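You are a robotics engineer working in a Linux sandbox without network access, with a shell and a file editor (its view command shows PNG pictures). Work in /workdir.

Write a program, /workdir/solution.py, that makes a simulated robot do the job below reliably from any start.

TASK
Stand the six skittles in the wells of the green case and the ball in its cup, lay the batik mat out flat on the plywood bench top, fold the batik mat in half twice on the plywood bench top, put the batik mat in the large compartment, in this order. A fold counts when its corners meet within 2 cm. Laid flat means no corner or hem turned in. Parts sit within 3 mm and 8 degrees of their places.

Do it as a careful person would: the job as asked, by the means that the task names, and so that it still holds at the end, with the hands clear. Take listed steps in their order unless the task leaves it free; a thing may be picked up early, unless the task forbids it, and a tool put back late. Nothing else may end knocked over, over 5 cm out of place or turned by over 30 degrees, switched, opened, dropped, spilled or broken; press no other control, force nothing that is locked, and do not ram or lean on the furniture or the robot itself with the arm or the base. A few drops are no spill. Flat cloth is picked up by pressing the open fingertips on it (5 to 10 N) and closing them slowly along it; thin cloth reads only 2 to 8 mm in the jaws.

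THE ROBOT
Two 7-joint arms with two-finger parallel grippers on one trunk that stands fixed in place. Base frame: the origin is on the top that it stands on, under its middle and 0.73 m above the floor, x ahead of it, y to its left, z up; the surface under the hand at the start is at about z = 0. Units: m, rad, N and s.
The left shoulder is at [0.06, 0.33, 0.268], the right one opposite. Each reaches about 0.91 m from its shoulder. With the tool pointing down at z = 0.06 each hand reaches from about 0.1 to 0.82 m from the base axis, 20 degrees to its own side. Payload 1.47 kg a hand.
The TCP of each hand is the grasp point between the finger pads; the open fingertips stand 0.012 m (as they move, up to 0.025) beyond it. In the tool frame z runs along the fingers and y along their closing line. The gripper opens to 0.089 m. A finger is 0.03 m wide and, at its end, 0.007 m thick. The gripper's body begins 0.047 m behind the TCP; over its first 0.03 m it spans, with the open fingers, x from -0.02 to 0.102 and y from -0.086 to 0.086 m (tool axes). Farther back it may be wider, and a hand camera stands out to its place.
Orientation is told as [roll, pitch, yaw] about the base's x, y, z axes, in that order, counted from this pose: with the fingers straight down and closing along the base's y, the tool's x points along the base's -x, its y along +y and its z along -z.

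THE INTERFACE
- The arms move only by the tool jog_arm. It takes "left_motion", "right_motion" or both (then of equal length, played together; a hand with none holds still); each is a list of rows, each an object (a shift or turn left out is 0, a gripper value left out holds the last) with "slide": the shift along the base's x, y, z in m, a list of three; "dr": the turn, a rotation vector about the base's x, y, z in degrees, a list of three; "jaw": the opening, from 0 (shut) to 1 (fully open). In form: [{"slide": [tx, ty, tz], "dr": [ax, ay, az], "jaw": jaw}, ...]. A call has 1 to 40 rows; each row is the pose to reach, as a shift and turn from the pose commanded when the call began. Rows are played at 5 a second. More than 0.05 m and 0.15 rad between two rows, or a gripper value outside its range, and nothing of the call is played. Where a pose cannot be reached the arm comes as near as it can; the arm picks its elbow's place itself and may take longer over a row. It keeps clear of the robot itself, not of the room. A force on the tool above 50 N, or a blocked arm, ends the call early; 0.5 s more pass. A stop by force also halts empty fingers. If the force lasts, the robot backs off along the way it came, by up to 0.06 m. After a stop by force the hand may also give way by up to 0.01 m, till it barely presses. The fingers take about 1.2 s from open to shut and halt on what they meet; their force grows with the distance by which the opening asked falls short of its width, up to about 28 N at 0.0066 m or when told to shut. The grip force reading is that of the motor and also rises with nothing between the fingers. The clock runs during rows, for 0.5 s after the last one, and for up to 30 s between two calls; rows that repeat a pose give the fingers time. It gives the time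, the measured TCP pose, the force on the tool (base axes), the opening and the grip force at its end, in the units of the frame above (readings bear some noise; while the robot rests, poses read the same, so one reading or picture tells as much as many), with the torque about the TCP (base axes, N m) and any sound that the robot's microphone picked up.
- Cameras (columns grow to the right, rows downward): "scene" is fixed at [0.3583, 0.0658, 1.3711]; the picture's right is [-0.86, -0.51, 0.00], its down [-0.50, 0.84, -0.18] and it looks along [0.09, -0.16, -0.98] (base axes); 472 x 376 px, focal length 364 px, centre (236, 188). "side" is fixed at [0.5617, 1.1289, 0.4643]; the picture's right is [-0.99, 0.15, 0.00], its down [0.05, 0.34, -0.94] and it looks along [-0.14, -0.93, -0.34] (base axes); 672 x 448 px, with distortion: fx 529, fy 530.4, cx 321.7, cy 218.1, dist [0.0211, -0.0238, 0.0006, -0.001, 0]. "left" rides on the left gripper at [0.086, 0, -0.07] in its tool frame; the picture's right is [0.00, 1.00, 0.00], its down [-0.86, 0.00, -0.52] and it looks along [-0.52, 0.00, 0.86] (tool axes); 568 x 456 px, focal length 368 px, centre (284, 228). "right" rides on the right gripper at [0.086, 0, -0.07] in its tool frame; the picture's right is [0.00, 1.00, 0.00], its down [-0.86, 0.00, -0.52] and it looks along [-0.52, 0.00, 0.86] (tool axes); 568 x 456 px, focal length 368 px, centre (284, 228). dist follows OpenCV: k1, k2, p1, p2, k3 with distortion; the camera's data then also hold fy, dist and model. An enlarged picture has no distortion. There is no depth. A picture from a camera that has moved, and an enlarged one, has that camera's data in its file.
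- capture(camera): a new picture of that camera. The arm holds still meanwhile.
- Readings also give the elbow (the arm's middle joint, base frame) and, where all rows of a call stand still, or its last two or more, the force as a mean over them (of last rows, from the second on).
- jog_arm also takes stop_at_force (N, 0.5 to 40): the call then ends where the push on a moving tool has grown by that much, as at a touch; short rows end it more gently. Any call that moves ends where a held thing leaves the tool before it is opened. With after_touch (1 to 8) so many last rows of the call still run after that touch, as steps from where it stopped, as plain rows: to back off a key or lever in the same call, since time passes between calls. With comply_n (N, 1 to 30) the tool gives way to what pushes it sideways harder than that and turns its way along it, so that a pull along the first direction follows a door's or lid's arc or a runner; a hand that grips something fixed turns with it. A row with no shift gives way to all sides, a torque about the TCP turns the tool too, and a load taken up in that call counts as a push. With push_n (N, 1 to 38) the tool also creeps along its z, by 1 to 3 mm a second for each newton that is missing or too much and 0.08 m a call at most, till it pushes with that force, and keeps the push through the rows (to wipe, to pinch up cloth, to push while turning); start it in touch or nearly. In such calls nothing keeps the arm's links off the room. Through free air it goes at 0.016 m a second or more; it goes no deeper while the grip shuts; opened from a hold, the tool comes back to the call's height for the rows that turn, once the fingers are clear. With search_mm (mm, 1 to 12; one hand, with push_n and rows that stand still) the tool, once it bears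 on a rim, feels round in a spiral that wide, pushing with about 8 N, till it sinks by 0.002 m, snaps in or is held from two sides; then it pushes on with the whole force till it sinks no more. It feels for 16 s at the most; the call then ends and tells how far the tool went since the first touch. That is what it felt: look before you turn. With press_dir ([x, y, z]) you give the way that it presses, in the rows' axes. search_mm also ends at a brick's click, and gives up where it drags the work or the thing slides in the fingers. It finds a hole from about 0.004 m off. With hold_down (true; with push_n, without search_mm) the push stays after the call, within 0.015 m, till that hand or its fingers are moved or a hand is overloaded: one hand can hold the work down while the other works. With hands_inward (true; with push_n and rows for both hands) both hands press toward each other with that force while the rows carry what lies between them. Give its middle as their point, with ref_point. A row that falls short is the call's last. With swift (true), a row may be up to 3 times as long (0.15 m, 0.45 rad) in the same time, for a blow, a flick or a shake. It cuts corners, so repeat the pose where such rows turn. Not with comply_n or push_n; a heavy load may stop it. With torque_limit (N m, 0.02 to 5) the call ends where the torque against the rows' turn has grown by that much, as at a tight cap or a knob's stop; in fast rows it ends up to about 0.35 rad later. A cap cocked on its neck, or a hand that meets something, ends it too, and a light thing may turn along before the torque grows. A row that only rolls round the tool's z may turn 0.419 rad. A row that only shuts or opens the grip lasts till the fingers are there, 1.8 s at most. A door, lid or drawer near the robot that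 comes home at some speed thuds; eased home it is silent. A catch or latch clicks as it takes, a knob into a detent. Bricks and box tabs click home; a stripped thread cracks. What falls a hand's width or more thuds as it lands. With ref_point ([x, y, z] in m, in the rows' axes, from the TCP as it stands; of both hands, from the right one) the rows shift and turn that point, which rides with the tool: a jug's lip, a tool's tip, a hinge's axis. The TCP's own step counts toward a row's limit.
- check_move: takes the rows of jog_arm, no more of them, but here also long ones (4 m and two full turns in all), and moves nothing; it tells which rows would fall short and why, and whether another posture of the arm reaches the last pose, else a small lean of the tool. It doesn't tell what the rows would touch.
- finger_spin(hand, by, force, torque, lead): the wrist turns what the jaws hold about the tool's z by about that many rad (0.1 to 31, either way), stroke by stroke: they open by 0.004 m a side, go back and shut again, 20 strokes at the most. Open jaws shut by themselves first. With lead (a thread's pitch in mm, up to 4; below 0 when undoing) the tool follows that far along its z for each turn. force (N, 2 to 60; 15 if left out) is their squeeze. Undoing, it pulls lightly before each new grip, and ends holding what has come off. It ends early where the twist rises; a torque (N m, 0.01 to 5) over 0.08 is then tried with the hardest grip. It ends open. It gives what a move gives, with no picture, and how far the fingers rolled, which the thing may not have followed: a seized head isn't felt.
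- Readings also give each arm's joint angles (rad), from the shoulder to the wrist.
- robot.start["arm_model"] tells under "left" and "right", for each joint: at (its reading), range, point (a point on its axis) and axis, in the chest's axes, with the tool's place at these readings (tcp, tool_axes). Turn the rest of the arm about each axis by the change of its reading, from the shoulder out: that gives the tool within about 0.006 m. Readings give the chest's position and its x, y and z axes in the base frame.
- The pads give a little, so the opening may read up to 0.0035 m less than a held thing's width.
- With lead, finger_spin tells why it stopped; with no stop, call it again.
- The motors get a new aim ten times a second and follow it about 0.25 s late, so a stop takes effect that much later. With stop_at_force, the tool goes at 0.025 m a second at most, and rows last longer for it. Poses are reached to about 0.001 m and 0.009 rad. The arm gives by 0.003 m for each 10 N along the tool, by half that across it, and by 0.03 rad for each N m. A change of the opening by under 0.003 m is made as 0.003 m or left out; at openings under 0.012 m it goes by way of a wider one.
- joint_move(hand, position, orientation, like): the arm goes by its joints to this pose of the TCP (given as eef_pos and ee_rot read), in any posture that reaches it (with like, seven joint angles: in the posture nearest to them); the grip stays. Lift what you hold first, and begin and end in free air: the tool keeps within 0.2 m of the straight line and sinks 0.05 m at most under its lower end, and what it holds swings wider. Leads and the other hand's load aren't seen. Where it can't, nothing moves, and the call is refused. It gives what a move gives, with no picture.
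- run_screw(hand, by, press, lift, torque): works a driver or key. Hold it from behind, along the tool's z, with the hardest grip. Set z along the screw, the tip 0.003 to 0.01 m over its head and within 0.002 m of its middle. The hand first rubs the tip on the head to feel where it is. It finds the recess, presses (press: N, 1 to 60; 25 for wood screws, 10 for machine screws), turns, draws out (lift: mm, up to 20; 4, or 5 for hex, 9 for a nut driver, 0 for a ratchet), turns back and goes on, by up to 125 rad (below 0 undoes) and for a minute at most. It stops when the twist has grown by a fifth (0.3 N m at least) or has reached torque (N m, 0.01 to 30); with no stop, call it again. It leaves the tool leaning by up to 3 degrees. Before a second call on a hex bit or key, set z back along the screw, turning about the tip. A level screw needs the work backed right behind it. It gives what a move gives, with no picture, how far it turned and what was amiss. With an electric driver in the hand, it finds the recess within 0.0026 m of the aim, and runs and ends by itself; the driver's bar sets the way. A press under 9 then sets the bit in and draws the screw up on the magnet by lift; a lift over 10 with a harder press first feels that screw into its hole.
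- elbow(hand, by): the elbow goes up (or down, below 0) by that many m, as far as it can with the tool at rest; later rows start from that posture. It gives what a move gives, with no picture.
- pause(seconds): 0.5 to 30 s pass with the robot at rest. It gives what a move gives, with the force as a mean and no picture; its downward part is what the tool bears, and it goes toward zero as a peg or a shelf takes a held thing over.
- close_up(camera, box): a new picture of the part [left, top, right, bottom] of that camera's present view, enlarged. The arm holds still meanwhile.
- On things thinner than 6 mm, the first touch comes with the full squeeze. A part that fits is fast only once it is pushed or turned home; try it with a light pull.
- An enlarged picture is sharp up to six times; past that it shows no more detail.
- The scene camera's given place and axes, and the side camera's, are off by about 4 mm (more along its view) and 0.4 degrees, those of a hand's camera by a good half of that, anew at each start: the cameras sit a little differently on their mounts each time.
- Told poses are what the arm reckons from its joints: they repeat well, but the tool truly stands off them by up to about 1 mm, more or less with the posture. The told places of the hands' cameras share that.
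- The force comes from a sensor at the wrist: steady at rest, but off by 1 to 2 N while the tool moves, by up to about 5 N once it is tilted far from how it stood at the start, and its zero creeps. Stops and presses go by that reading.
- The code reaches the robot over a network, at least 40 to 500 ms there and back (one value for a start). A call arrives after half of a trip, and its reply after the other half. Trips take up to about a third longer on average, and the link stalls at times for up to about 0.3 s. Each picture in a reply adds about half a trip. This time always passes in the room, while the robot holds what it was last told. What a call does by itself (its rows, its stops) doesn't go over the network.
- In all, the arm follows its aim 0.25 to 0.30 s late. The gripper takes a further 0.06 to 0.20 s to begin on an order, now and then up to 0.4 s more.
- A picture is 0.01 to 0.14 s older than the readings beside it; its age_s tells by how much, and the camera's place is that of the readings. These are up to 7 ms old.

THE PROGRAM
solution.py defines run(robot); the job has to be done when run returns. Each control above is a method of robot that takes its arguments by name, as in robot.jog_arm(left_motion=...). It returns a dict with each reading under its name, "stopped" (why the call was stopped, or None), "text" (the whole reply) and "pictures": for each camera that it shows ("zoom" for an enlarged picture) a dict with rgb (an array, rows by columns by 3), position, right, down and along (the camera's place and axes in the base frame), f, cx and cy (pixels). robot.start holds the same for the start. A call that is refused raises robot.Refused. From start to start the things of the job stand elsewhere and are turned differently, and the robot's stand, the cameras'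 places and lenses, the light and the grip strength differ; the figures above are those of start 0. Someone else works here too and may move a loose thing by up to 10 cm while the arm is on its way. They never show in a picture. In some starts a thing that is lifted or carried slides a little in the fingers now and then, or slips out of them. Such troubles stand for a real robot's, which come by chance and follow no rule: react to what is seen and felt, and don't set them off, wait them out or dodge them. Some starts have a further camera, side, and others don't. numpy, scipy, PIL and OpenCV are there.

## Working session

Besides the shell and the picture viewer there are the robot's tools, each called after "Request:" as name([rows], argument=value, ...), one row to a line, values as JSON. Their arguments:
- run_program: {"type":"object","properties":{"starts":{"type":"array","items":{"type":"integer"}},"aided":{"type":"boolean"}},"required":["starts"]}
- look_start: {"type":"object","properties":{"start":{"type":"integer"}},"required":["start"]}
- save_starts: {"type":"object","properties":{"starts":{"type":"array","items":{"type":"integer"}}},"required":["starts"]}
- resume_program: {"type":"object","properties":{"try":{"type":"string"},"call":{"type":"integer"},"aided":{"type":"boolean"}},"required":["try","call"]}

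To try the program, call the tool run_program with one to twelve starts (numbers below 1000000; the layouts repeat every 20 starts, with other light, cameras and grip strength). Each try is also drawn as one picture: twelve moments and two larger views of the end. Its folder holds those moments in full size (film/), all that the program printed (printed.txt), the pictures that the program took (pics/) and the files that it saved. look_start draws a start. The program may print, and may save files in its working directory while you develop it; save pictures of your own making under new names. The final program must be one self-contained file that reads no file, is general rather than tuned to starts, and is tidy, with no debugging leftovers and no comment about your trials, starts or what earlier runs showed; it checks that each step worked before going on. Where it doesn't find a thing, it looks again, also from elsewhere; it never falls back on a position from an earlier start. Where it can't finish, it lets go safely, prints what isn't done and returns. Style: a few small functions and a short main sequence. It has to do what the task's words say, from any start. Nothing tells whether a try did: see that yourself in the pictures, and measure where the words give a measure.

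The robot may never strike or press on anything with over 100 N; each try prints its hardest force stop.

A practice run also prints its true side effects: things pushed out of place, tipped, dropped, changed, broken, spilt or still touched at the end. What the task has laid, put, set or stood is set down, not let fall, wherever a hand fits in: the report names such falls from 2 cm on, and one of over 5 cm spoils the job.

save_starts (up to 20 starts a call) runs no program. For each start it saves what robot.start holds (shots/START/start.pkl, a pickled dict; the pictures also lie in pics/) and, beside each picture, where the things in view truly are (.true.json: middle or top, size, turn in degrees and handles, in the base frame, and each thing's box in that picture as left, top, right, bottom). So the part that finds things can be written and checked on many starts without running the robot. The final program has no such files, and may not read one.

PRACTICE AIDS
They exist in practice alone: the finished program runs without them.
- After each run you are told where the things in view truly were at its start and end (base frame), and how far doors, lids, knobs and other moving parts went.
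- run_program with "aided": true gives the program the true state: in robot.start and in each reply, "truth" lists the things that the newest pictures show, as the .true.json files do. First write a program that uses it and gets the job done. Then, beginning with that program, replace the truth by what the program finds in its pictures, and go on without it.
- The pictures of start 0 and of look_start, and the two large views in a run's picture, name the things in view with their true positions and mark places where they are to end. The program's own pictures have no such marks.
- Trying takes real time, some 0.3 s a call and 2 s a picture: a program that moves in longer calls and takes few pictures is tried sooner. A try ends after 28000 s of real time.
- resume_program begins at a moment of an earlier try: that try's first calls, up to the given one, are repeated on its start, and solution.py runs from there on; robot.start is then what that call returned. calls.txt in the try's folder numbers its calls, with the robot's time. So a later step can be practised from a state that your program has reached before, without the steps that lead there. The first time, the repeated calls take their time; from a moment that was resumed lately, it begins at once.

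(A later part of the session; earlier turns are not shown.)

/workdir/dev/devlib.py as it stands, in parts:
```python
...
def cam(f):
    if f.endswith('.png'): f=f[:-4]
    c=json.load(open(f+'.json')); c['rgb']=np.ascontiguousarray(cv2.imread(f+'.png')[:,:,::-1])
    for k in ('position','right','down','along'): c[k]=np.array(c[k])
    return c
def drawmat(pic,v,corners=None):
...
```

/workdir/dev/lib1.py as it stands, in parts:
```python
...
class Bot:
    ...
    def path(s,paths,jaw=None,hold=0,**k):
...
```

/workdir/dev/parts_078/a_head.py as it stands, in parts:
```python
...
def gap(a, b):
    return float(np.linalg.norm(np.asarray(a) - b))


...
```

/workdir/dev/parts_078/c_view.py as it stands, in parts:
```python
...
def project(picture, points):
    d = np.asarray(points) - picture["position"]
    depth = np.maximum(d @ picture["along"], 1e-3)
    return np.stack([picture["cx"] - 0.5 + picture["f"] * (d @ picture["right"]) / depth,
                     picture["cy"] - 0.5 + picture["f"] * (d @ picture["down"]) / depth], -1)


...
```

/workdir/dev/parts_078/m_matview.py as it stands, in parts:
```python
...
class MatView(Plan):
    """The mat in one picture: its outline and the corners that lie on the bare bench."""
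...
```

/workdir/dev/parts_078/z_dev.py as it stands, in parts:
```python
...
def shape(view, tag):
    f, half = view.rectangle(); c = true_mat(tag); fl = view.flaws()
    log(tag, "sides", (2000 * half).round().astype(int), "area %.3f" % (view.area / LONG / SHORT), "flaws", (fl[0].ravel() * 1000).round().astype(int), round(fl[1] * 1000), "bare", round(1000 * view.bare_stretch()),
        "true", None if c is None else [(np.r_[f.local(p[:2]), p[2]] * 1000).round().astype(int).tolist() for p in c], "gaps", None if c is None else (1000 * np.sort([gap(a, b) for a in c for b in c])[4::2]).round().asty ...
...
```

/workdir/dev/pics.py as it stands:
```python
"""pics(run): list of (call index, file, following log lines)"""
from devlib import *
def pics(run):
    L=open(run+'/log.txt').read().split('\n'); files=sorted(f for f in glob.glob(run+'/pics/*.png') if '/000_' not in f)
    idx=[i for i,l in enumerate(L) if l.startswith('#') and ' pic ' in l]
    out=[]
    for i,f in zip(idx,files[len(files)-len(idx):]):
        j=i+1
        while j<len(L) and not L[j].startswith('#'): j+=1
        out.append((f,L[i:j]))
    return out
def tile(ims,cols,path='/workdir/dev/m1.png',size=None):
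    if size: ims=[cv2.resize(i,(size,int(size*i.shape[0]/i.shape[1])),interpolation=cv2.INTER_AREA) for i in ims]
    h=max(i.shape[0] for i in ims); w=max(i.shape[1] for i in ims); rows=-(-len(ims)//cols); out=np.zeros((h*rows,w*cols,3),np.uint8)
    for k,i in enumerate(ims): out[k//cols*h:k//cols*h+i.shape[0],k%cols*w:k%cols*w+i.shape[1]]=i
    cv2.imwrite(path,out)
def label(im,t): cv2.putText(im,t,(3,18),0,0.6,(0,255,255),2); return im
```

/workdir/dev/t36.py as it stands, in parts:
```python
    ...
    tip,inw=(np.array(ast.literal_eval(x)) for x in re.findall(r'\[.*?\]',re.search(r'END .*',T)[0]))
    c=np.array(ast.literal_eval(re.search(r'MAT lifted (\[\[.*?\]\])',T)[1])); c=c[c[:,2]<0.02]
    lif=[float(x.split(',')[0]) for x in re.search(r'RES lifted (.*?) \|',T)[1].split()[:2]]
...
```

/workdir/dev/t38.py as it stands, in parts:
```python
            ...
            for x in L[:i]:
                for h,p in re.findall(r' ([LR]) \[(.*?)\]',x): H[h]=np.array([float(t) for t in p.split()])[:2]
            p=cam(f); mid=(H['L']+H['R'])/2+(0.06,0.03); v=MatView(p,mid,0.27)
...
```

```bash
cd /workdir/runs; for s in 101 105 107 109 111; do echo == $s; awk '/^   plan/{f=1} f' 069_start$s/log.txt | grep -E "MARK|step3|jog_a L" | sed 's/area.*true//' | cut -c1-130 | sed -n '7,30p' | grep -E "MARK|step3|o0.0" | head -8; done; grep -n "def align" -A32 ../dev/parts_069/p_fold.py; grep -n "class StackPinch" -A14 ../dev/parts_069/n_cloth.py
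```

```text
== 101
   MARK a 0 [18. -6.] [[-14, 11, 9], [-7, 6, 19], [3, 0, 13], [-17, 11, 5]]
#331 t593.1 jog_a L [0.657 0.081 0.06 ] r[  0   0 157] F[0.1, -0.2, -0.3] o0.0 c0.24 s0.0
#332 t595.4 jog_a L [0.657 0.08  0.033] r[  0   0 157] F[0.6, -0.3, 1.1] o0.0 c0.23 s0.0 stopped in row 1 (left hand): the force o
#333 t597.1 jog_a L [0.658 0.08  0.033] r[  0   0 157] F[0.0, 0.0, 2.7] o0.0 c0.23 s0.0
#334 t598.9 jog_a L [0.653 0.07  0.033] r[  0   0 157] F[0.8, 1.3, 3.1] o0.0 c0.23 s0.0
#335 t599.9 jog_a L [0.65  0.069 0.056] r[  0   0 157] F[-0.4, -0.1, -0.6] o0.0 c0.24 s0.0
#336 t601.5 jog_a L [0.651 0.068 0.191] r[  0   0 157] F[0.2, -0.3, -0.7] o0.0 c0.27 s0.0
   MARK a 0 [10. -1.] [[-6, 7, 9], [0, 3, 17], [3, 1, 16], [-9, 7, 5]]
== 105
   MARK a 0 [26. -2.] [[-14, -3, 13], [-11, 6, 6], [-25, 12, 5], [10, 0, 24]]
#358 t612.0 jog_a L [0.741 0.175 0.059] r[  0   3 167] F[0.5, 0.9, -0.5] o0.0 c0.19 s-0.0
#359 t614.1 jog_a L [0.743 0.175 0.033] r[  0   3 167] F[0.4, 1.0, 1.5] o0.0 c0.18 s-0.0 stopped in row 1 (left hand): the force o
#360 t615.7 jog_a L [0.743 0.175 0.033] r[  0   3 167] F[-0.1, 1.1, 3.2] o0.0 c0.18 s-0.0
#361 t617.8 jog_a L [0.751 0.158 0.033] r[  0   3 167] F[0.1, 2.8, 3.4] o0.0 c0.16 s-0.0
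#362 t619.4 jog_a L [0.75  0.156 0.057] r[  0   3 167] F[0.6, 0.8, -0.2] o0.0 c0.17 s-0.0
#363 t621.7 jog_a L [0.75  0.157 0.191] r[  0   9 167] F[0.5, 0.8, -0.4] o0.0 c0.23 s-0.0
   MARK a 0 [10.  3.] [[-3, -8, 11], [6, 0, 7], [-9, 5, 5], [11, -1, 24]]
== 107
   MARK a 1 [16. -2.] [[-15, 11, 5], [3, 12, 12], [-12, 7, 9], [-15, 7, 7]]
#323 t647.2 jog_a L [0.691 0.169 0.06 ] r[  0   0 166] F[-0.1, 0.1, 0.0] o0.0 c0.23 s0.0
#324 t649.6 jog_a L [0.69  0.17  0.032] r[  0   0 165] F[0.4, 0.2, 1.6] o0.0 c0.22 s0.0 stopped in row 1 (left hand): the force on
#325 t651.5 jog_a L [0.69  0.17  0.032] r[  0   0 165] F[0.0, 0.0, 2.8] o0.0 c0.22 s0.0
#326 t653.1 jog_a L [0.68  0.173 0.032] r[  0   0 165] F[1.2, -0.6, 2.6] o0.0 c0.23 s0.0
#327 t655.0 jog_a L [0.679 0.172 0.058] r[  0   0 165] F[0.1, 0.4, -0.1] o0.0 c0.24 s0.0
#328 t656.8 jog_a L [0.68  0.172 0.19 ] r[  0   0 165] F[-0.3, 0.1, 0.5] o0.0 c0.27 s0.0
   MARK a 1 [7. 1.] [[-5, 6, 5], [4, 11, 12], [-2, 2, 9], [-5, 2, 7]]
== 109
   MARK a 0 [ 8. -2.] [[-6, 4, 11], [8, 16, 8], [0, -2, 19], [-8, 7, 11]]
   MAT step3 [[0.614, 0.209, 0.011], [0.629, 0.198, 0.008], [0.619, 0.215, 0.019], [0.612, 0.206, 0.011]] open 0.26 top 0.028 {}
   step3 sides [147 206]  [[70, 101, 11], [57, 87, 8], [75, 95, 19], [67, 103, 11]] gaps [ 4 11 14 19 19 23]
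== 111
   MARK a 2 [16. -6.] [[10, 17, 50], [-7, 22, 37], [-10, 22, 41], [-3, 30, 46]]
#326 t591.2 jog_a L [0.617 0.081 0.061] r[  0   0 156] F[0.2, -0.2, 0.5] o0.0 c0.27 s0.0
#327 t593.4 jog_a L [0.617 0.082 0.032] r[  0   0 156] F[0.4, -0.5, 1.5] o0.0 c0.26 s0.0 stopped in row 1 (left hand): the force o
#328 t595.1 jog_a L [0.618 0.082 0.032] r[  0   0 156] F[-0.2, -0.3, 2.8] o0.0 c0.26 s0.0
#329 t596.7 jog_a L [0.62  0.074 0.032] r[  0   0 156] F[0.2, 1.9, 3.5] o0.0 c0.25 s0.0
#330 t597.7 jog_a L [0.62  0.072 0.06 ] r[  0   0 156] F[0.3, -0.4, 0.7] o0.0 c0.26 s0.0
#331 t599.3 jog_a L [0.62  0.073 0.189] r[  0   0 156] F[0.0, 0.1, -0.3] o0.0 c0.28 s0.0
   MARK a 1 [ 9. -2.] [[15, 25, 49], [4, 21, 34], [1, 24, 38], [7, 30, 41]]
59:    def align(self, hand, aim):
60-        """Stroke the top layer till its corner lies on those below, with the slip that is aimed at."""
61-        for _ in range(3):
62-            top = self.top_layer()
63-            mark("a", top)
64-            error = top.slip - aim
65-            shift = np.clip(error, -0.003, 0.003) - error
66-            if top.hidden > 6 or not 0.004 < np.hypot(*shift) < 0.045:
67-                return
68-            self.stroke(hand, top.corner + (0.055, 0.04) @ top.axes, shift @ top.axes)
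69-
70-    def fold_across(self, view):
71-        """Turn the right end of the folded mat over onto its left end, holding it toward its loose corners."""
72-        frame, (short, long) = self.sides(view)
73-        pinch = StackPinch(End(frame(0, -long), frame.left, short), -1, 0.036, offset=0.02 * frame.ahead)
74-        self.lift_end(pinch, frame.ahead)
75-        end = End(pinch.spot.tip + 2 * long * frame.left, -frame.left, short)
76-        def short_of(*stations):
77-            place = end.tip + (pinch.depth + 0.011) * end.inward + pinch.offset + 0.002 * frame.ahead
78-            return ({"right": (at(place + distance * end.inward, z), None)} for distance, z in stations)
79-        self.carry(*short_of((0.17, 0.17), (0.1, 0.16)), step=0.025)
80-        end = self.look_from("right", end, MatView.match_end)
81-        self.carry(*short_of((0.035, 0.115), (0, 0.075)), step=0.02)
82-        self.let_go("right")
83-        top = self.top_layer()
84-        mark("r", top)
85-        lanes = [(-0.045, 0.115), (0.05, 0.115), (-0.045, 0.085)] if top.hidden > 2 else []
86-        for side, depth in [*lanes, (0.05, 0.085)]:
87-            self.iron("right", Spot(end.tip + side * frame.ahead, end.inward), depth)
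88-        self.align("right", (0, 0.002))
45:class StackPinch(Pinch):
46-    """A pinch across an end of the folded mat. The inner finger stays put on the layers, which are so high,
47-    and the tool leans so that the outer finger runs on the bench and gathers them all."""
48-
49-    find, thickness, height = staticmethod(MatView.match_end), (0.0027, 0.0075), 0.002
50-
51-    def closing(self, width):
52-        width, inward = max(width, 0.008), self.spot.inward
53-        lean = np.clip(self.height / (width + 0.007), -0.06, 0.06)
54-        place = self.spot.tip + (self.depth - width / 2 - FINGERTIP * lean) * inward + self.offset
55-        return at(place, TOUCH_Z), tool(bearing(inward) + self.camera * RIGHT_ANGLE, lean, bearing(inward))
56-
57-
58-class Ironing(StackPinch):
59-    """The reverse of that pinch: the inner finger pins the layers while the outer one opens out just over them."""
```

```bash
cd /workdir/runs; for s in 113 115 117 120 121 122 123; do echo == $s; awk '/^   plan/{f++} f==1' 078_start$s/log.txt | grep -E "jog_a L|take" | cut -c1-150 | sed -n '2,9p' | grep -v "0.058\]\|0.059\]"; done; cat ../dev/t33.py
```

```text
== 113
   take left [ 0.412 -0.099] -> [ 0.413 -0.097] 126 0.0 False
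#383 t599.9 jog_a L [ 0.405 -0.086  0.057] r[ 0  0 36] F[-0.6, 0.5, -0.8] o45.4 c0.20 s0.0
#384 t601.5 jog_a L [ 0.405 -0.087  0.03 ] r[ 3  0 36] F[-0.3, 0.1, -0.8] o45.4 c0.20 s0.0
#385 t603.1 jog_a L [ 0.406 -0.088  0.026] r[ 3  0 36] F[-1.4, 2.7, 8.0] o46.1 c0.20 s0.0
#386 t611.1 jog_a L [ 0.396 -0.075  0.029] r[ 3  0 35] F[1.1, -1.4, 7.0] o7.9 c0.20 s0.0
#387 t612.1 jog_a L [ 0.394 -0.071  0.042] r[ 1  0 36] F[-0.7, 0.2, -1.3] o7.6 c0.20 s0.0
#388 t615.2 jog_a L [ 0.544 -0.171  0.04 ] r[ 0  0 82] F[-1.3, 0.7, -1.2] o7.6 c0.17 s-0.1
#390 t623.2 jog_a L [0.53  0.18  0.045] r[   0    0 -128] F[-0.3, 0.6, -1.4] o6.5 c0.21 s-0.3
== 115
#440 t826.8 jog_a L [ 0.448 -0.072  0.03 ] r[   3    0 -155] F[-0.1, -0.6, -0.2] o55.4 c0.22 s0.0
#441 t828.6 jog_a L [ 0.449 -0.073  0.024] r[   3    0 -155] F[-2.7, 1.7, 8.5] o56.2 c0.22 s0.0
#442 t832.1 jog_a L [ 0.46  -0.095  0.028] r[   3    1 -155] F[-0.9, 1.2, 6.8] o11.7 c0.22 s0.0
#443 t833.2 jog_a L [ 0.458 -0.093  0.042] r[   0    0 -155] F[0.0, -0.8, -0.4] o11.3 c0.22 s0.0
#444 t835.6 jog_a L [0.486 0.001 0.04 ] r[  0   0 157] F[-0.3, -1.4, -0.5] o11.3 c0.26 s0.1
#446 t843.8 jog_a L [0.815 0.205 0.045] r[-15   3  90] F[-0.5, -1.0, -0.2] o10.9 c0.15 s0.2
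== 117
   take left [ 0.443 -0.055] -> [ 0.441 -0.057] 117 0.0 False
#348 t589.3 jog_a L [ 0.436 -0.046  0.03 ] r[  -3    0 -154] F[-0.3, 0.3, 0.3] o44.8 c0.22 s0.0
#349 t590.9 jog_a L [ 0.437 -0.047  0.025] r[  -3    0 -154] F[-1.7, 1.0, 7.4] o45.1 c0.22 s0.0
#350 t594.5 jog_a L [ 0.431 -0.031  0.029] r[  -3    0 -154] F[1.1, -1.1, 7.5] o3.7 c0.22 s0.0
#351 t595.4 jog_a L [ 0.427 -0.029  0.042] r[  -1    0 -154] F[-0.4, 0.3, 0.3] o3.3 c0.22 s0.0
#352 t599.6 jog_a L [0.52  0.116 0.04 ] r[  0   0 -74] F[-0.3, -0.3, 0.5] o3.3 c0.24 s-0.1
#354 t604.6 jog_a L [0.812 0.217 0.045] r[ 14  -4 -83] F[0.1, 0.1, -1.1] o3.3 c0.15 s-0.2
== 120
   take left [ 0.463 -0.041] -> [ 0.463 -0.042] -65 0.0 False
#356 t608.5 jog_a L [ 0.468 -0.052  0.03 ] r[   3    0 -155] F[-0.2, -0.5, 0.7] o45.2 c0.23 s0.0
#357 t610.1 jog_a L [ 0.469 -0.054  0.024] r[   3    0 -155] F[-2.9, 2.2, 8.8] o46.0 c0.23 s0.0
#358 t613.4 jog_a L [ 0.477 -0.071  0.027] r[   4    0 -155] F[-1.4, 1.1, 7.3] o10.0 c0.23 s0.0
#359 t614.4 jog_a L [ 0.477 -0.07   0.043] r[   0    0 -155] F[-0.2, -0.5, 0.8] o3.2 c0.22 s0.0
#360 t617.4 jog_a L [0.504 0.097 0.04 ] r[  0   0 150] F[-0.1, -0.7, 0.8] o3.2 c0.27 s0.1
#362 t622.4 jog_a L [0.806 0.256 0.045] r[-11   5 109] F[-0.3, 0.1, 0.5] o3.2 c0.16 s0.2
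== 121
   take left [ 0.398 -0.099] -> [ 0.398 -0.097] 115 0.0 False
#307 t541.1 jog_a L [ 0.394 -0.086  0.03 ] r[  -4    0 -154] F[0.5, 0.1, 0.2] o45.6 c0.08 s-0.5
#308 t542.9 jog_a L [ 0.394 -0.087  0.025] r[  -3    0 -155] F[-0.6, 1.0, 7.5] o45.9 c0.08 s-0.5
#309 t546.1 jog_a L [ 0.387 -0.071  0.027] r[  -3    0 -154] F[0.9, -1.7, 6.6] o10.8 c0.08 s-0.5
#310 t547.1 jog_a L [ 0.385 -0.069  0.042] r[   0    0 -155] F[0.3, -0.1, 0.1] o10.5 c0.08 s-0.4
#311 t551.3 jog_a L [ 0.581 -0.129  0.04 ] r[  0   0 -75] F[0.2, 0.0, 0.4] o7.6 c0.14 s-0.8
#313 t556.7 jog_a L [0.753 0.164 0.046] r[  1  -3 -28] F[0.2, -0.3, 0.5] o3.2 c0.13 s-0.9
== 122
   take left [ 0.452 -0.047] -> [ 0.449 -0.048] 116 0.0 False
#397 t714.9 jog_a L [ 0.442 -0.032  0.03 ] r[  -3    0 -154] F[0.4, -0.2, 0.3] o55.2 c0.22 s0.0
#398 t716.5 jog_a L [ 0.443 -0.033  0.023] r[  -3    0 -154] F[-1.1, 0.5, 7.2] o56.0 c0.22 s0.0
#399 t725.0 jog_a L [ 0.433 -0.013  0.028] r[  -3    0 -154] F[0.1, -0.7, 6.9] o6.4 c0.22 s0.0
#400 t726.5 jog_a L [ 0.431 -0.01   0.042] r[   0    0 -154] F[0.4, -0.3, 0.3] o4.8 c0.22 s0.0
#401 t730.1 jog_a L [0.523 0.069 0.04 ] r[  0   0 -76] F[0.3, -0.1, 0.4] o4.8 c0.23 s-0.1
#403 t735.4 jog_a L [0.803 0.234 0.045] r[ 11  -5 -73] F[0.2, -0.4, 0.0] o4.3 c0.16 s-0.2
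== 123
   take left [ 0.434 -0.071] -> [ 0.431 -0.07 ] -65 0.0 False
#386 t612.8 jog_a L [ 0.438 -0.087  0.056] r[   0    0 -155] F[-0.2, -0.2, -0.9] o55.2 c0.21 s0.0
#387 t614.5 jog_a L [ 0.439 -0.086  0.031] r[   3    0 -156] F[0.1, -0.4, -0.5] o55.2 c0.21 s0.0
#388 t616.1 jog_a L [ 0.44  -0.086  0.023] r[   3    0 -156] F[-1.3, 0.7, 6.6] o56.0 c0.22 s0.0
#389 t624.6 jog_a L [ 0.451 -0.109  0.026] r[   4    0 -155] F[-1.3, 1.7, 6.9] o6.4 c0.22 s0.0
#390 t626.0 jog_a L [ 0.449 -0.108  0.042] r[   0    0 -156] F[0.2, -0.3, -0.6] o4.0 c0.21 s0.0
#391 t629.5 jog_a L [ 0.583 -0.094  0.04 ] r[  0   0 145] F[0.6, 0.2, -0.4] o3.6 c0.20 s0.2
#393 t635.3 jog_a L [0.674 0.235 0.046] r[  0   0 179] F[-0.2, -0.8, -0.8] o3.6 c0.25 s0.0
import sys; sys.path.insert(0,'/workdir/dev')
from pics import *
ims=[]
for s in sys.argv[2:]:
    P=pics(f'/workdir/runs/{sys.argv[1]}_start{s}')
    k=[i for i,(f,l) in enumerate(P) if any(x.startswith('   step3') for x in l)]
    if k: ims.append(label(cv2.imread(P[k[0]][0]),f'{s}'))
tile(ims,4,size=480)
```

```bash
cd /workdir/runs; for r in 078_*; do echo == $r; grep -E "^   (step0|spread|span|tail)|^Looking" $r/log.txt | python3 -c "
import sys,re
o=''
for l in sys.stdin:
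    w=l.split()
    if w[0]=='span': o+=' <%.0f>'%(1000*float(w[1]))
    elif w[0]=='tail':
        t=l.split(']')[1].split(); o+=' t%.1f%s/%.0f'%(float(t[0]),t[1][0],100*float(t[2]))
    elif w[0]=='spread': o+=' | a'+re.search(r'area (\S+)',l)[1]
    elif w[0]=='step0': print(o, '->', re.search(r'area (.*) true',l)[1], 'z',re.findall(r', (-?\d+)\]',l)); o=''
    else: o+=' '+l[20:50].strip()
print(o)
"; done; cat ../dev/t31.py ../dev/t32.py ../dev/pics.py
```

```text
== 078_start112
 t1.0T/44 <477> <384> | a0.881 -> 0.881 flaws [ 4 59  1  1] 48 bare 200 z ['4', '3', '6', '10']
 t0.0T/42 <456> <377> | a0.883 -> 0.883 flaws [ 7  9  4 37] 44 bare 85 z ['1', '1', '4', '1']
 <323> | a1.029 -> 1.042 flaws [4 2 3 2] 3 bare 6 z ['1', '4', '1', '1']
 t1.0T/37 <369> | a0.522 -> 0.522 flaws [4 2 4 7] 6 bare 332 z ['21', '17', '9', '6']
 t1.0T/35 t1.0T/43 <478> <377> | a1.027 -> 1.029 flaws [ 2  1 12  7] 9 bare 28 z ['1', '1', '4', '1']
 t1.0T/14 t1.0T/43 <479> <368> | a0.416 -> 0.416 flaws [ 1  1 85 59] 67 bare 214 z ['18', '15', '42', '1']

== 078_start113
 t1.0T/37 <439> <438> t1.0T/42 <478> <355> | a0.930 -> 0.930 flaws [ 7 17  9 58] 51 bare 95 z ['1', '9', '11', '6']
 <317> | a1.007 -> 1.018 flaws [15  3  5  1] 11 bare 29 z ['1', '1', '9', '1']
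 t0.0F/27 t1.0T/44 <473> <367> | a0.978 -> 1.003 flaws [1 3 9 5] 8 bare 18 z ['13', '6', '4', '7']
 t0.0F/28 t1.0T/36 <364> t0.0T/39 <397> t0.0T/32 t0.0T/36 <371> no edge of the mat could be f -> 0.410 flaws [ 4  1  7 38] 27 bare 344 z ['19', '23', '10', '1']

== 078_start114
 t1.0T/44 <479> <361> | a0.766 -> 0.766 flaws [ 4 88  7  3] 64 bare 158 z ['1', '1', '27', '9']
 t1.0T/39 <478> <354> | a0.724 -> 0.724 flaws [40 23 30  0] 33 bare 329 z ['1', '19', '2', '23']
 t0.9T/44 <479> <362> | a0.987 -> 0.992 flaws [ 5  8 26  0] 20 bare 54 z ['1', '14', '1', '5']
 <323> | a0.988 -> 0.988 flaws [ 0 13 34 26] 27 bare 64 z ['1', '27', '1', '1']
 t1.0T/44 <480> <336> t0.2F/40 <446> <342> t0.8T/43 <479> <344> t0.3T/39 <435> <352> | a0.874 -> 0.873 flaws [19 12 12 41] 41 bare 273 z ['1', '1', '16', '1']
 t0.3T/44 <469> a move ended early (stopped i
== 078_start115
 t0.8F/37 <390> t0.0T/46 <478> <477> t0.2T/42 <473> <370> | a0.892 -> 0.892 flaws [ 6 45  0  3] 36 bare 27 z ['16', '1', '17', '15']
 t1.0T/41 <479> <354> | a0.870 -> 0.871 flaws [12 41  3  6] 35 bare 20 z ['1', '1', '2', '1']
 <316> | a1.002 -> 1.009 flaws [4 2 6 6] 4 bare 0 z ['1', '11', '2', '1']
 t1.0T/32 t0.0T/44 <473> <361> | a0.878 -> 0.878 flaws [ 2 28 17  1] 23 bare 146 z ['8', '1', '10', '11']
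 <323> | a0.963 -> 0.963 flaws [ 0  7 19  5] 13 bare 222 z ['5', '1', '18', '11']
 t1.0T/45 <479> <361> | a0.873 -> 0.873 flaws [52  2  1 17] 38 bare 9 z ['6', '16', '1', '1']

== 078_start116
 t1.0T/35 t1.0T/41 <480> <376> | a0.744 -> 0.744 flaws [62 25  3  2] 51 bare 249 z ['3', '4', '6', '11']
 t0.3T/44 <463> <364> | a0.963 -> 0.963 flaws [ 2 34 21  0] 25 bare 47 z ['1', '1', '2', '1']
 t1.0T/46 <479> <364> | a0.973 -> 0.978 flaws [ 1 10 22  1] 17 bare 53 z ['1', '1', '1', '11']
 <312> | a0.912 -> 0.912 flaws [ 9  9 48  2] 52 bare 105 z ['1', '6', '1', '14']
 t1.0T/45 <478> <360> | a0.975 -> 0.981 flaws [ 1 11 21  1] 16 bare 57 z ['1', '1', '1', '10']

== 078_start117
 t1.0T/30 t1.0T/43 <479> <371> | a0.983 -> 0.991 flaws [1 6 8 2] 8 bare 0 z ['1', '10', '1', '1']
 t1.0T/29 t1.0T/44 <479> <390> | a0.442 -> 0.442 flaws [187 101  12   1] 107 bare 207 z ['14', '3', '23', '1']
 t0.0F/41 <466> <370> | a0.985 -> 0.992 flaws [5 8 7 8] 7 bare 8 z ['4', '1', '8', '10']
 t1.0T/43 <478> <360> | a0.986 -> 0.989 flaws [ 1  6  8 12] 9 bare 20 z ['2', '1', '10', '5']

== 078_start118
 t0.7T/36 <412> t0.0T/42 <456> <326> t1.0T/40 <476> <375> | a0.995 -> 0.995 flaws [0 6 6 9] 7 bare 30 z ['1', '2', '8', '10']

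== 078_start119
 t0.0T/36 <418> <419> t0.8T/37 <472> <329> t1.0T/45 <478> <360> | a0.392 -> 0.392 flaws [137  69   4   4] 99 bare 229 z ['13', '8', '35', '2']
 t0.2F/40 <439> <350> | a0.398 -> 0.398 flaws [194  93  53   0] 95 bare 271 z ['20', '8', '3', '2']
 t0.2T/39 <448> <336> t1.0T/41 <473> <367> | a0.463 -> 0.462 flaws [147   4  13   8] 101 bare 296 z ['10', '6', '1', '16']
 t0.1T/41 <479> <374> | a0.966 -> 0.966 flaws [10 31 15  2] 22 bare 31 z ['13', '1', '1', '17']
 t0.3T/45 <473> <368> | a0.970 -> 0.979 flaws [ 5 16 19  4] 14 bare 29 z ['5', '5', '1', '18']

== 078_start120
 t0.0F/44 <464> <383> | a0.803 -> 0.803 flaws [ 1 30  2 48] 43 bare 215 z ['5', '1', '1', '1']
 t0.7T/39 <417> <356> | a0.979 -> 0.982 flaws [6 4 5 6] 6 bare 4 z ['1', '1', '1', '1']
 t0.0T/28 t1.0T/35 t0.0T/43 <467> <363> | a0.963 -> 0.963 flaws [ 6  5 32  4] 24 bare 32 z ['1', '2', '1', '1']
 <314> | a0.973 -> 0.973 flaws [ 2  3 32  3] 24 bare 33 z ['1', '1', '4', '1']
 <316> | a0.969 -> 0.969 flaws [ 2  3 33  3] 25 bare 54 z ['1', '1', '2', '1']
 t1.0T/45 <479> <364> | a0.410 -> 0.409 flaws [ 3  5 85 69] 62 bare 240 z ['22', '2', '24', '14']
 t1.0T/41 <475> <332> t0.9T/36 <426> <315> t1.0T/40 <449> <321> t0.7T/37 <435> <329> t1.0T/40 <462> <327> no edge of the mat could be f -> 0.691 flaws [20  0 15  8] 39 bare 379 z ['38', '2', '1', '4']

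== 078_start121
 t0.8T/46 <479> <387> | a1.018 -> 1.019 flaws [2 3 6 0] 5 bare 0 z ['1', '1', '1', '1']

== 078_start122
 t0.9T/41 <469> <348> | a0.740 -> 0.741 flaws [ 7 38  4 21] 36 bare 305 z ['2', '10', '5', '1']
 t0.1T/43 <463> <369> | a0.824 -> 0.825 flaws [ 1 58 15 46] 44 bare 35 z ['6', '1', '1', '1']
 t1.0T/46 <478> <371> | a0.972 -> 0.979 flaws [ 3  7 19  1] 16 bare 54 z ['4', '1', '1', '1']
 t0.0T/27 t0.9T/36 <361> t1.0T/39 <437> <362> | a0.981 -> 0.983 flaws [ 7  4  2 10] 8 bare 0 z ['1', '5', '3', '11']

== 078_start123
 t1.0T/38 <436> <363> | a0.979 -> 0.986 flaws [ 9  1  0 11] 10 bare 0 z ['1', '8', '3', '1']

import sys; sys.path.insert(0,'/workdir/dev')
from pics import *
ims=[]
for s in sys.argv[2:]:
    P=pics(f'/workdir/runs/{sys.argv[1]}_start{s}')
    k=[i for i,(f,l) in enumerate(P) if any(x.startswith('   step1') for x in l)][0]
    for f,l in P[k-3:k-1]: ims.append(label(cv2.imread(f),f'{s} '+f.split('_')[-1]))
tile(ims,4,size=500)
import sys; sys.path.insert(0,'/workdir/dev')
from pics import *
ims=[]
for s in sys.argv[2:]:
    P=pics(f'/workdir/runs/{sys.argv[1]}_start{s}')
    k=[i for i,(f,l) in enumerate(P) if any(x.startswith('   spread') for x in l)][0]
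    sel=[(f,l) for f,l in P[:k+1] if any(x.startswith(('   take','    area')) for x in l)][-4:]
    for f,l in sel: ims.append(label(cv2.imread(f),f'{s} '+f.split('_')[-1]))
tile(ims,8,size=250)
"""pics(run): list of (call index, file, following log lines)"""
from devlib import *
def pics(run):
    L=open(run+'/log.txt').read().split('\n'); files=sorted(f for f in glob.glob(run+'/pics/*.png') if '/000_' not in f)
    idx=[i for i,l in enumerate(L) if l.startswith('#') and ' pic ' in l]
    out=[]
    for i,f in zip(idx,files[len(files)-len(idx):]):
        j=i+1
        while j<len(L) and not L[j].startswith('#'): j+=1
        out.append((f,L[i:j]))
    return out
def tile(ims,cols,path='/workdir/dev/m1.png',size=None):
    if size: ims=[cv2.resize(i,(size,int(size*i.shape[0]/i.shape[1])),interpolation=cv2.INTER_AREA) for i in ims]
    h=max(i.shape[0] for i in ims); w=max(i.shape[1] for i in ims); rows=-(-len(ims)//cols); out=np.zeros((h*rows,w*cols,3),np.uint8)
    for k,i in enumerate(ims): out[k//cols*h:k//cols*h+i.shape[0],k%cols*w:k%cols*w+i.shape[1]]=i
    cv2.imwrite(path,out)
def label(im,t): cv2.putText(im,t,(3,18),0,0.6,(0,255,255),2); return im
```

```bash
cd /workdir/dev; cat > t40.py <<'E'
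import sys,re; sys.path.insert(0,'/workdir/dev')
from pics import *
ims=[]
for run in sorted(glob.glob(f'/workdir/runs/{sys.argv[1]}_*')):
    k=0
    for f,l in pics(run):
        s=[x for x in l if x.startswith('   spread')]
        if s:
            k+=1; ims.append(label(cv2.imread(f)[20:356,68:404].copy(),f'{run[-3:]}.{k} '+re.search(r'area (\S+)',s[0])[1]))
tile(ims,8,size=250); print(len(ims))
E
python3 t40.py 078
```

```text
47
```

View /workdir/dev/m1.png

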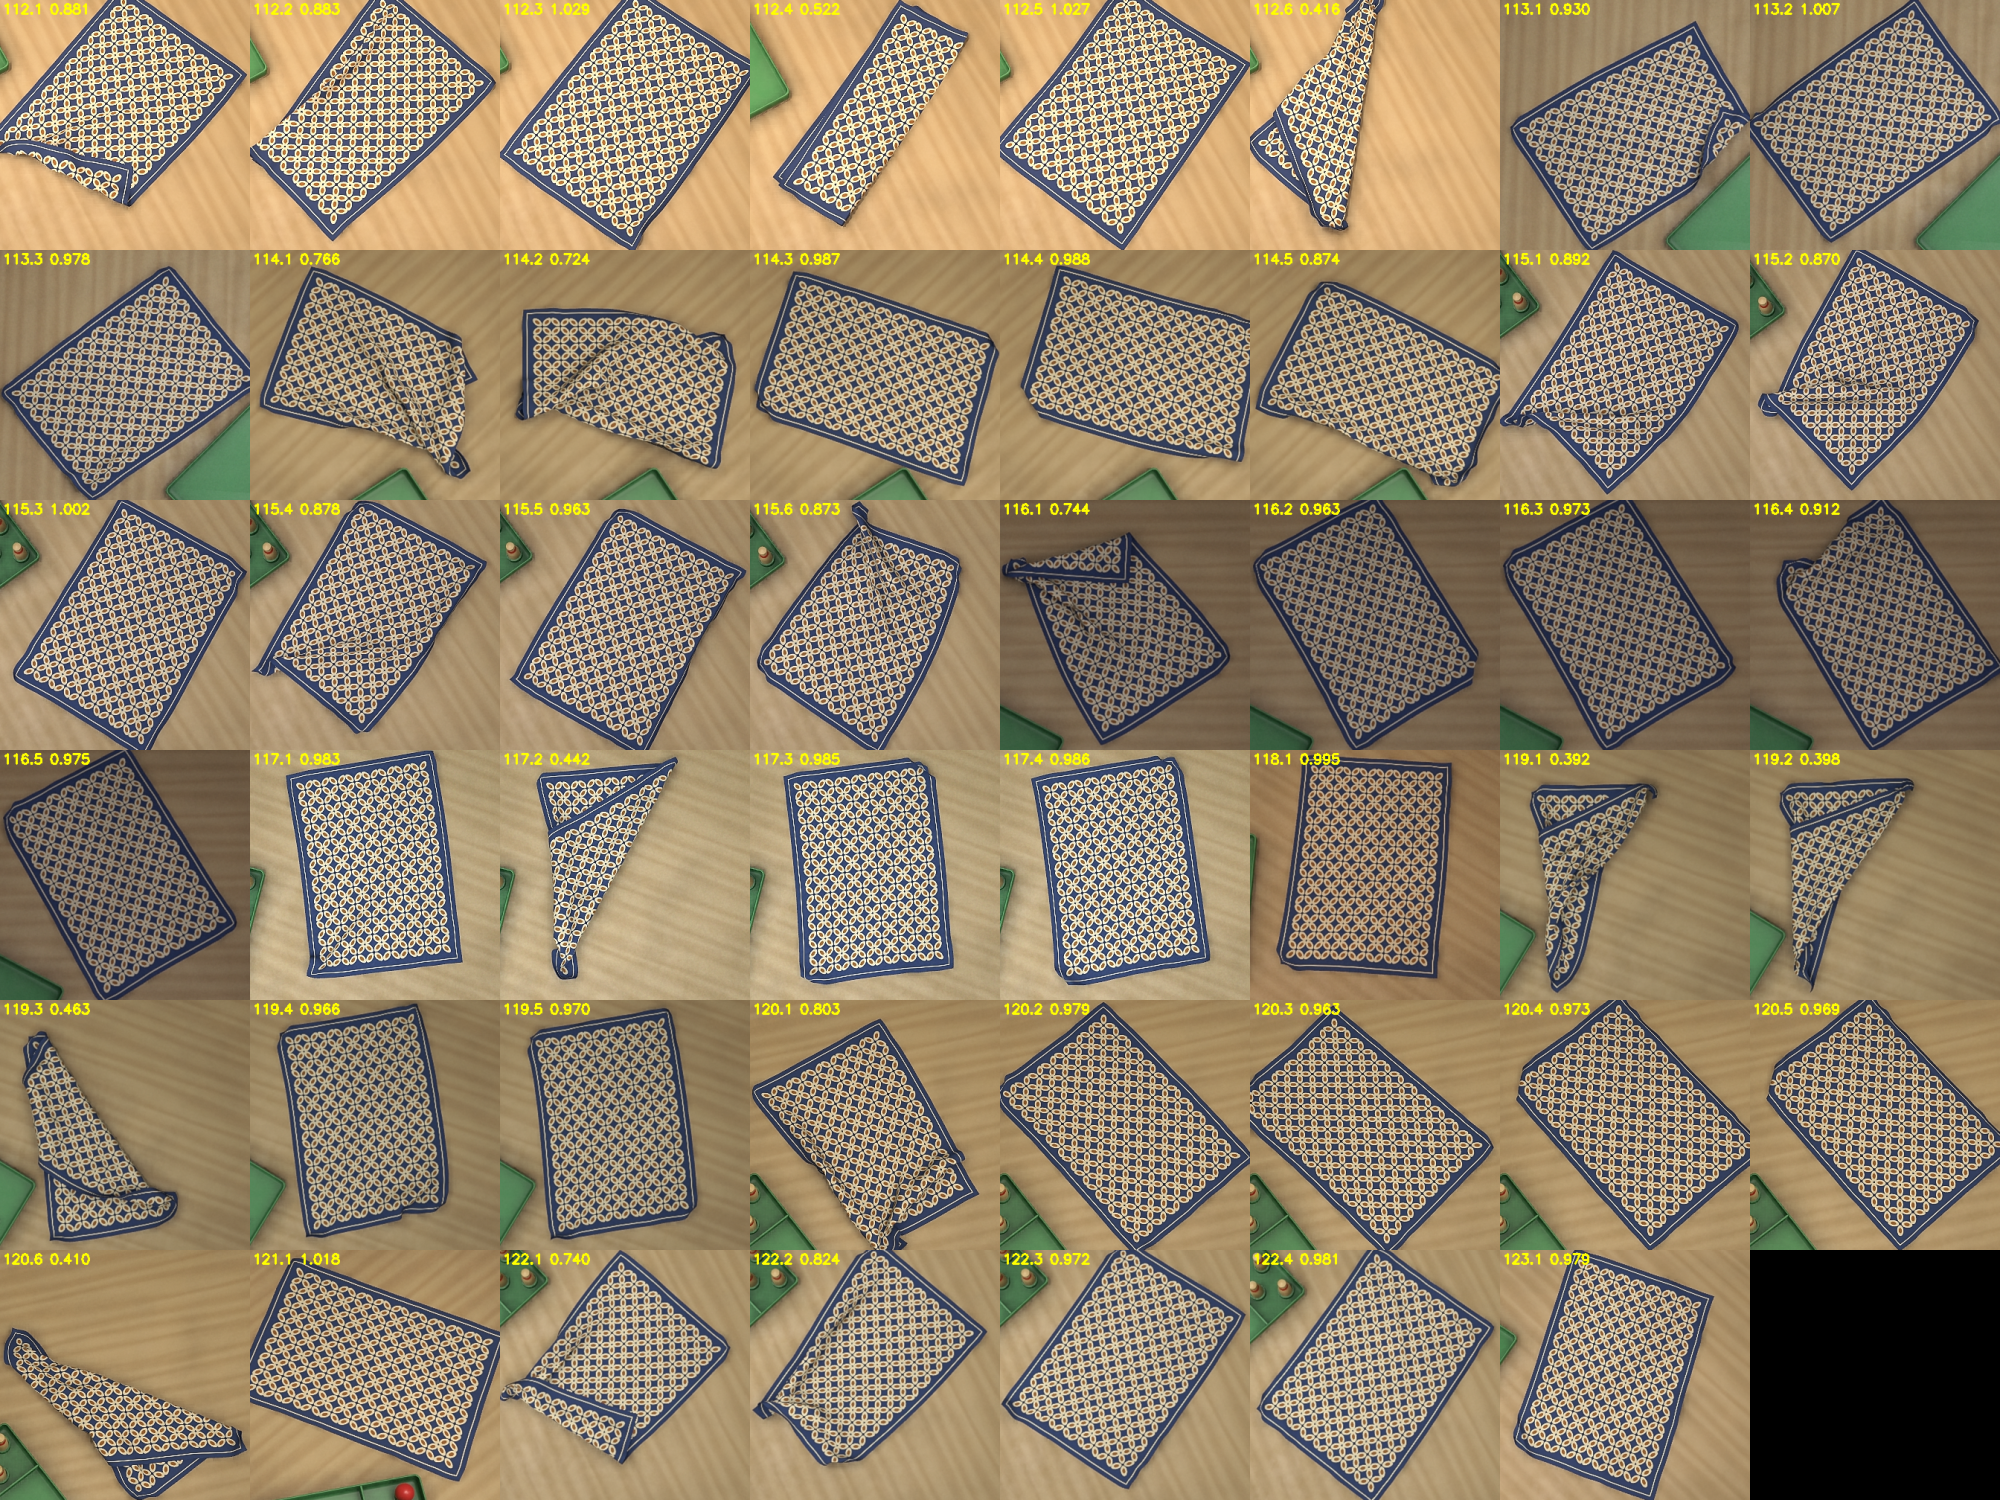

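```bash
cd /workdir/dev; cat > t41.py <<'E'
import sys,re; sys.path.insert(0,'/workdir/dev')
from pics import *
ims=[]
for n in range(20):
    run=glob.glob(f'/workdir/runs/069_start{100+n}' if n<12 else f'/workdir/runs/078_start{100+n}')[0]
    f,l=[(f,l) for f,l in pics(run) if any(x.startswith('    area') for x in l)][0]
    c=np.array(eval(re.search(r'\[\[.*?\]\]',[x for x in l if 'MAT' in x][0])[0])); p=cam(f)
    v=MatView(p,c[:,:2].mean(0)+(0.02,0.02),0.17); im=drawmat(p,v)
    for k,q in enumerate(c):
        u=(q[:2]-v.origin)/v.cell; cv2.putText(im,str(k),(int(u[0]),int(im.shape[0]-u[1])),0,0.6,(255,255,255),2)
    ims.append(label(cv2.resize(im,(400,400)),f'{n} d{gap(c[0],c[3]):.2f}'))
tile(ims,5)
E
python3 t41.py
```

```text
(no output)
```

View /workdir/dev/m1.png

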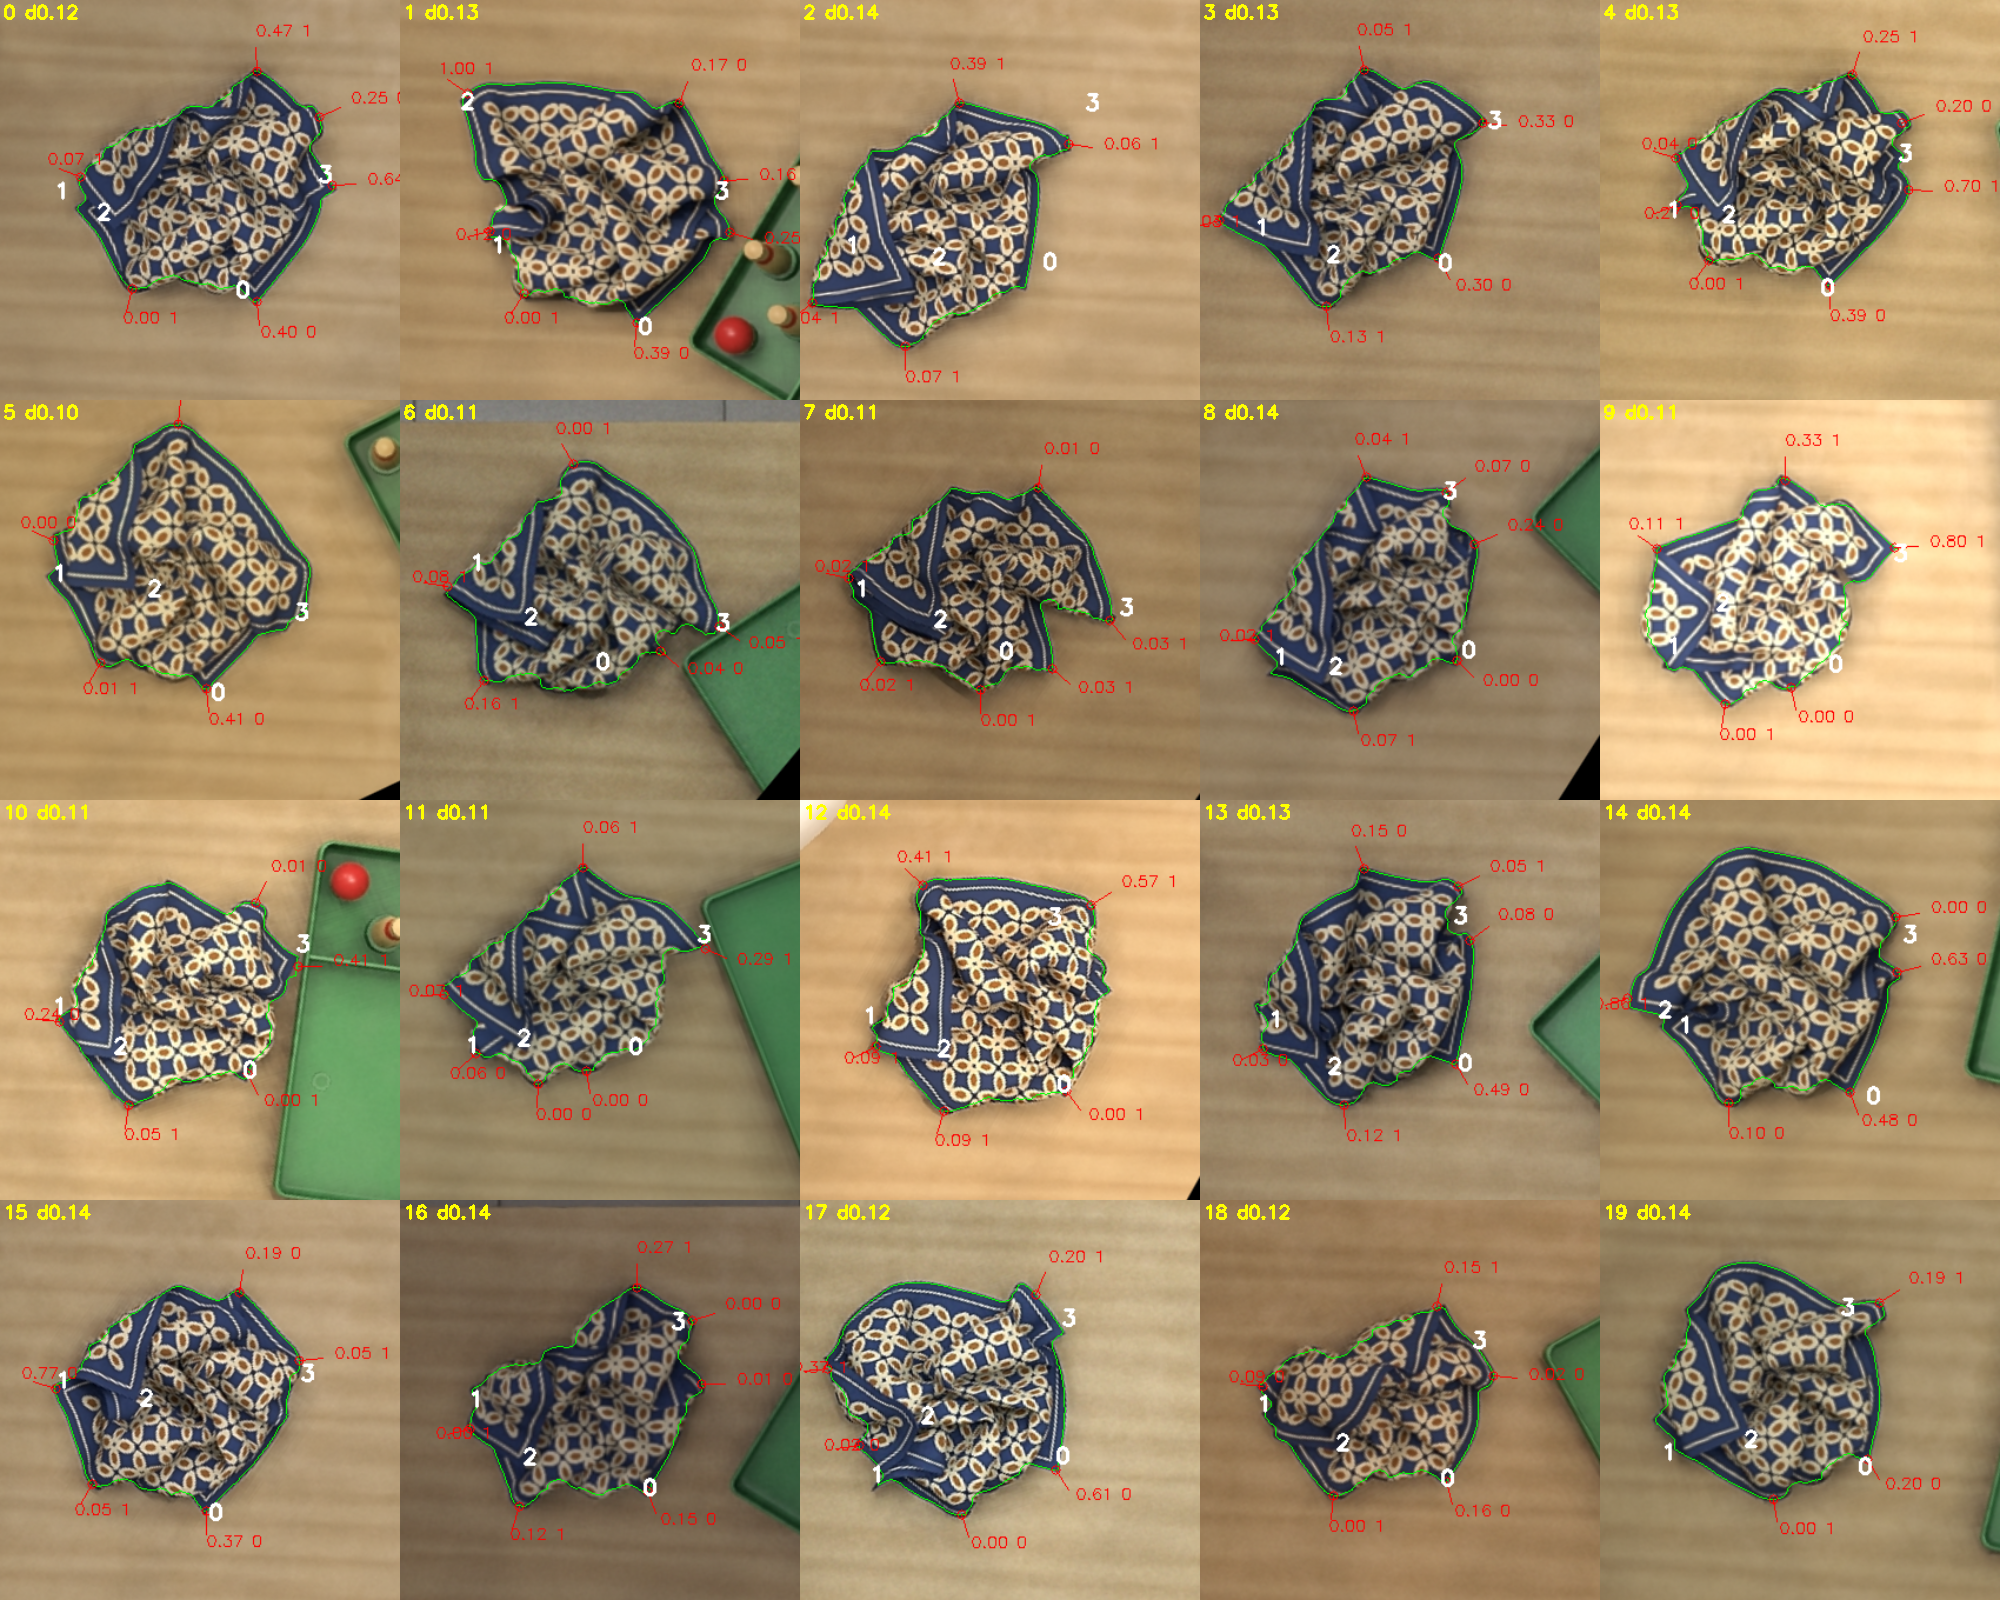

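```bash
cd /workdir/dev; cat > t42.py <<'E'
import sys,re; sys.path.insert(0,'/workdir/dev')
from pics import *
ims=[]; RUN=sys.argv[1]
def draw(f,l,H,tag,extra=[]):
    p=cam(f); im=p['rgb'][:,:,::-1].copy(); m=[x for x in l if 'MAT' in x]
    P=lambda q:tuple(int(t) for t in project(p,np.array(q,float)))
    if m:
        for k,q in enumerate(eval(re.search(r'\[\[.*?\]\]',m[0])[0])): cv2.putText(im,str(k),P(q),0,0.9,(255,255,255),2)
    for q in extra: cv2.circle(im,P([*q,0]),9,(0,0,255),2)
    return label(im[:,40:432].copy(),tag)
for a in sys.argv[2:]:
    s,k=a.split('.'); P=pics(f'/workdir/runs/{RUN}_start{s}')
    e=[i for i,(f,l) in enumerate(P) if any(x.startswith('   spread') for x in l)][int(k)-1]
    t=[i for i in range(e) if any(x.startswith('   tail') for x in P[i][1])][-1]
    sel=[i for i in range(t,e) if any(x.startswith('    area') for x in P[i][1])]
    def nexttake(i):
        for f,l in P[i+1:]:
            for x in l:
                if x.startswith('   take'): return [[float(t) for t in re.findall(r'\[(.*?)\]',x)[1].split()]], x.split()[1][0]+x.split(']')[2]
    for i in (t,sel[-1]):
        q,tag=nexttake(i); ims.append(draw(*P[i],None,a+' '+tag,q))
    ims.append(draw(*P[e],None,a))
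tile(ims,6,size=330)
E
python3 t42.py 078 112.1 114.1 115.1 115.2 116.1 120.1 122.1 117.2 119.1 112.6 121.1 117.1
```

```text
(no output)
```

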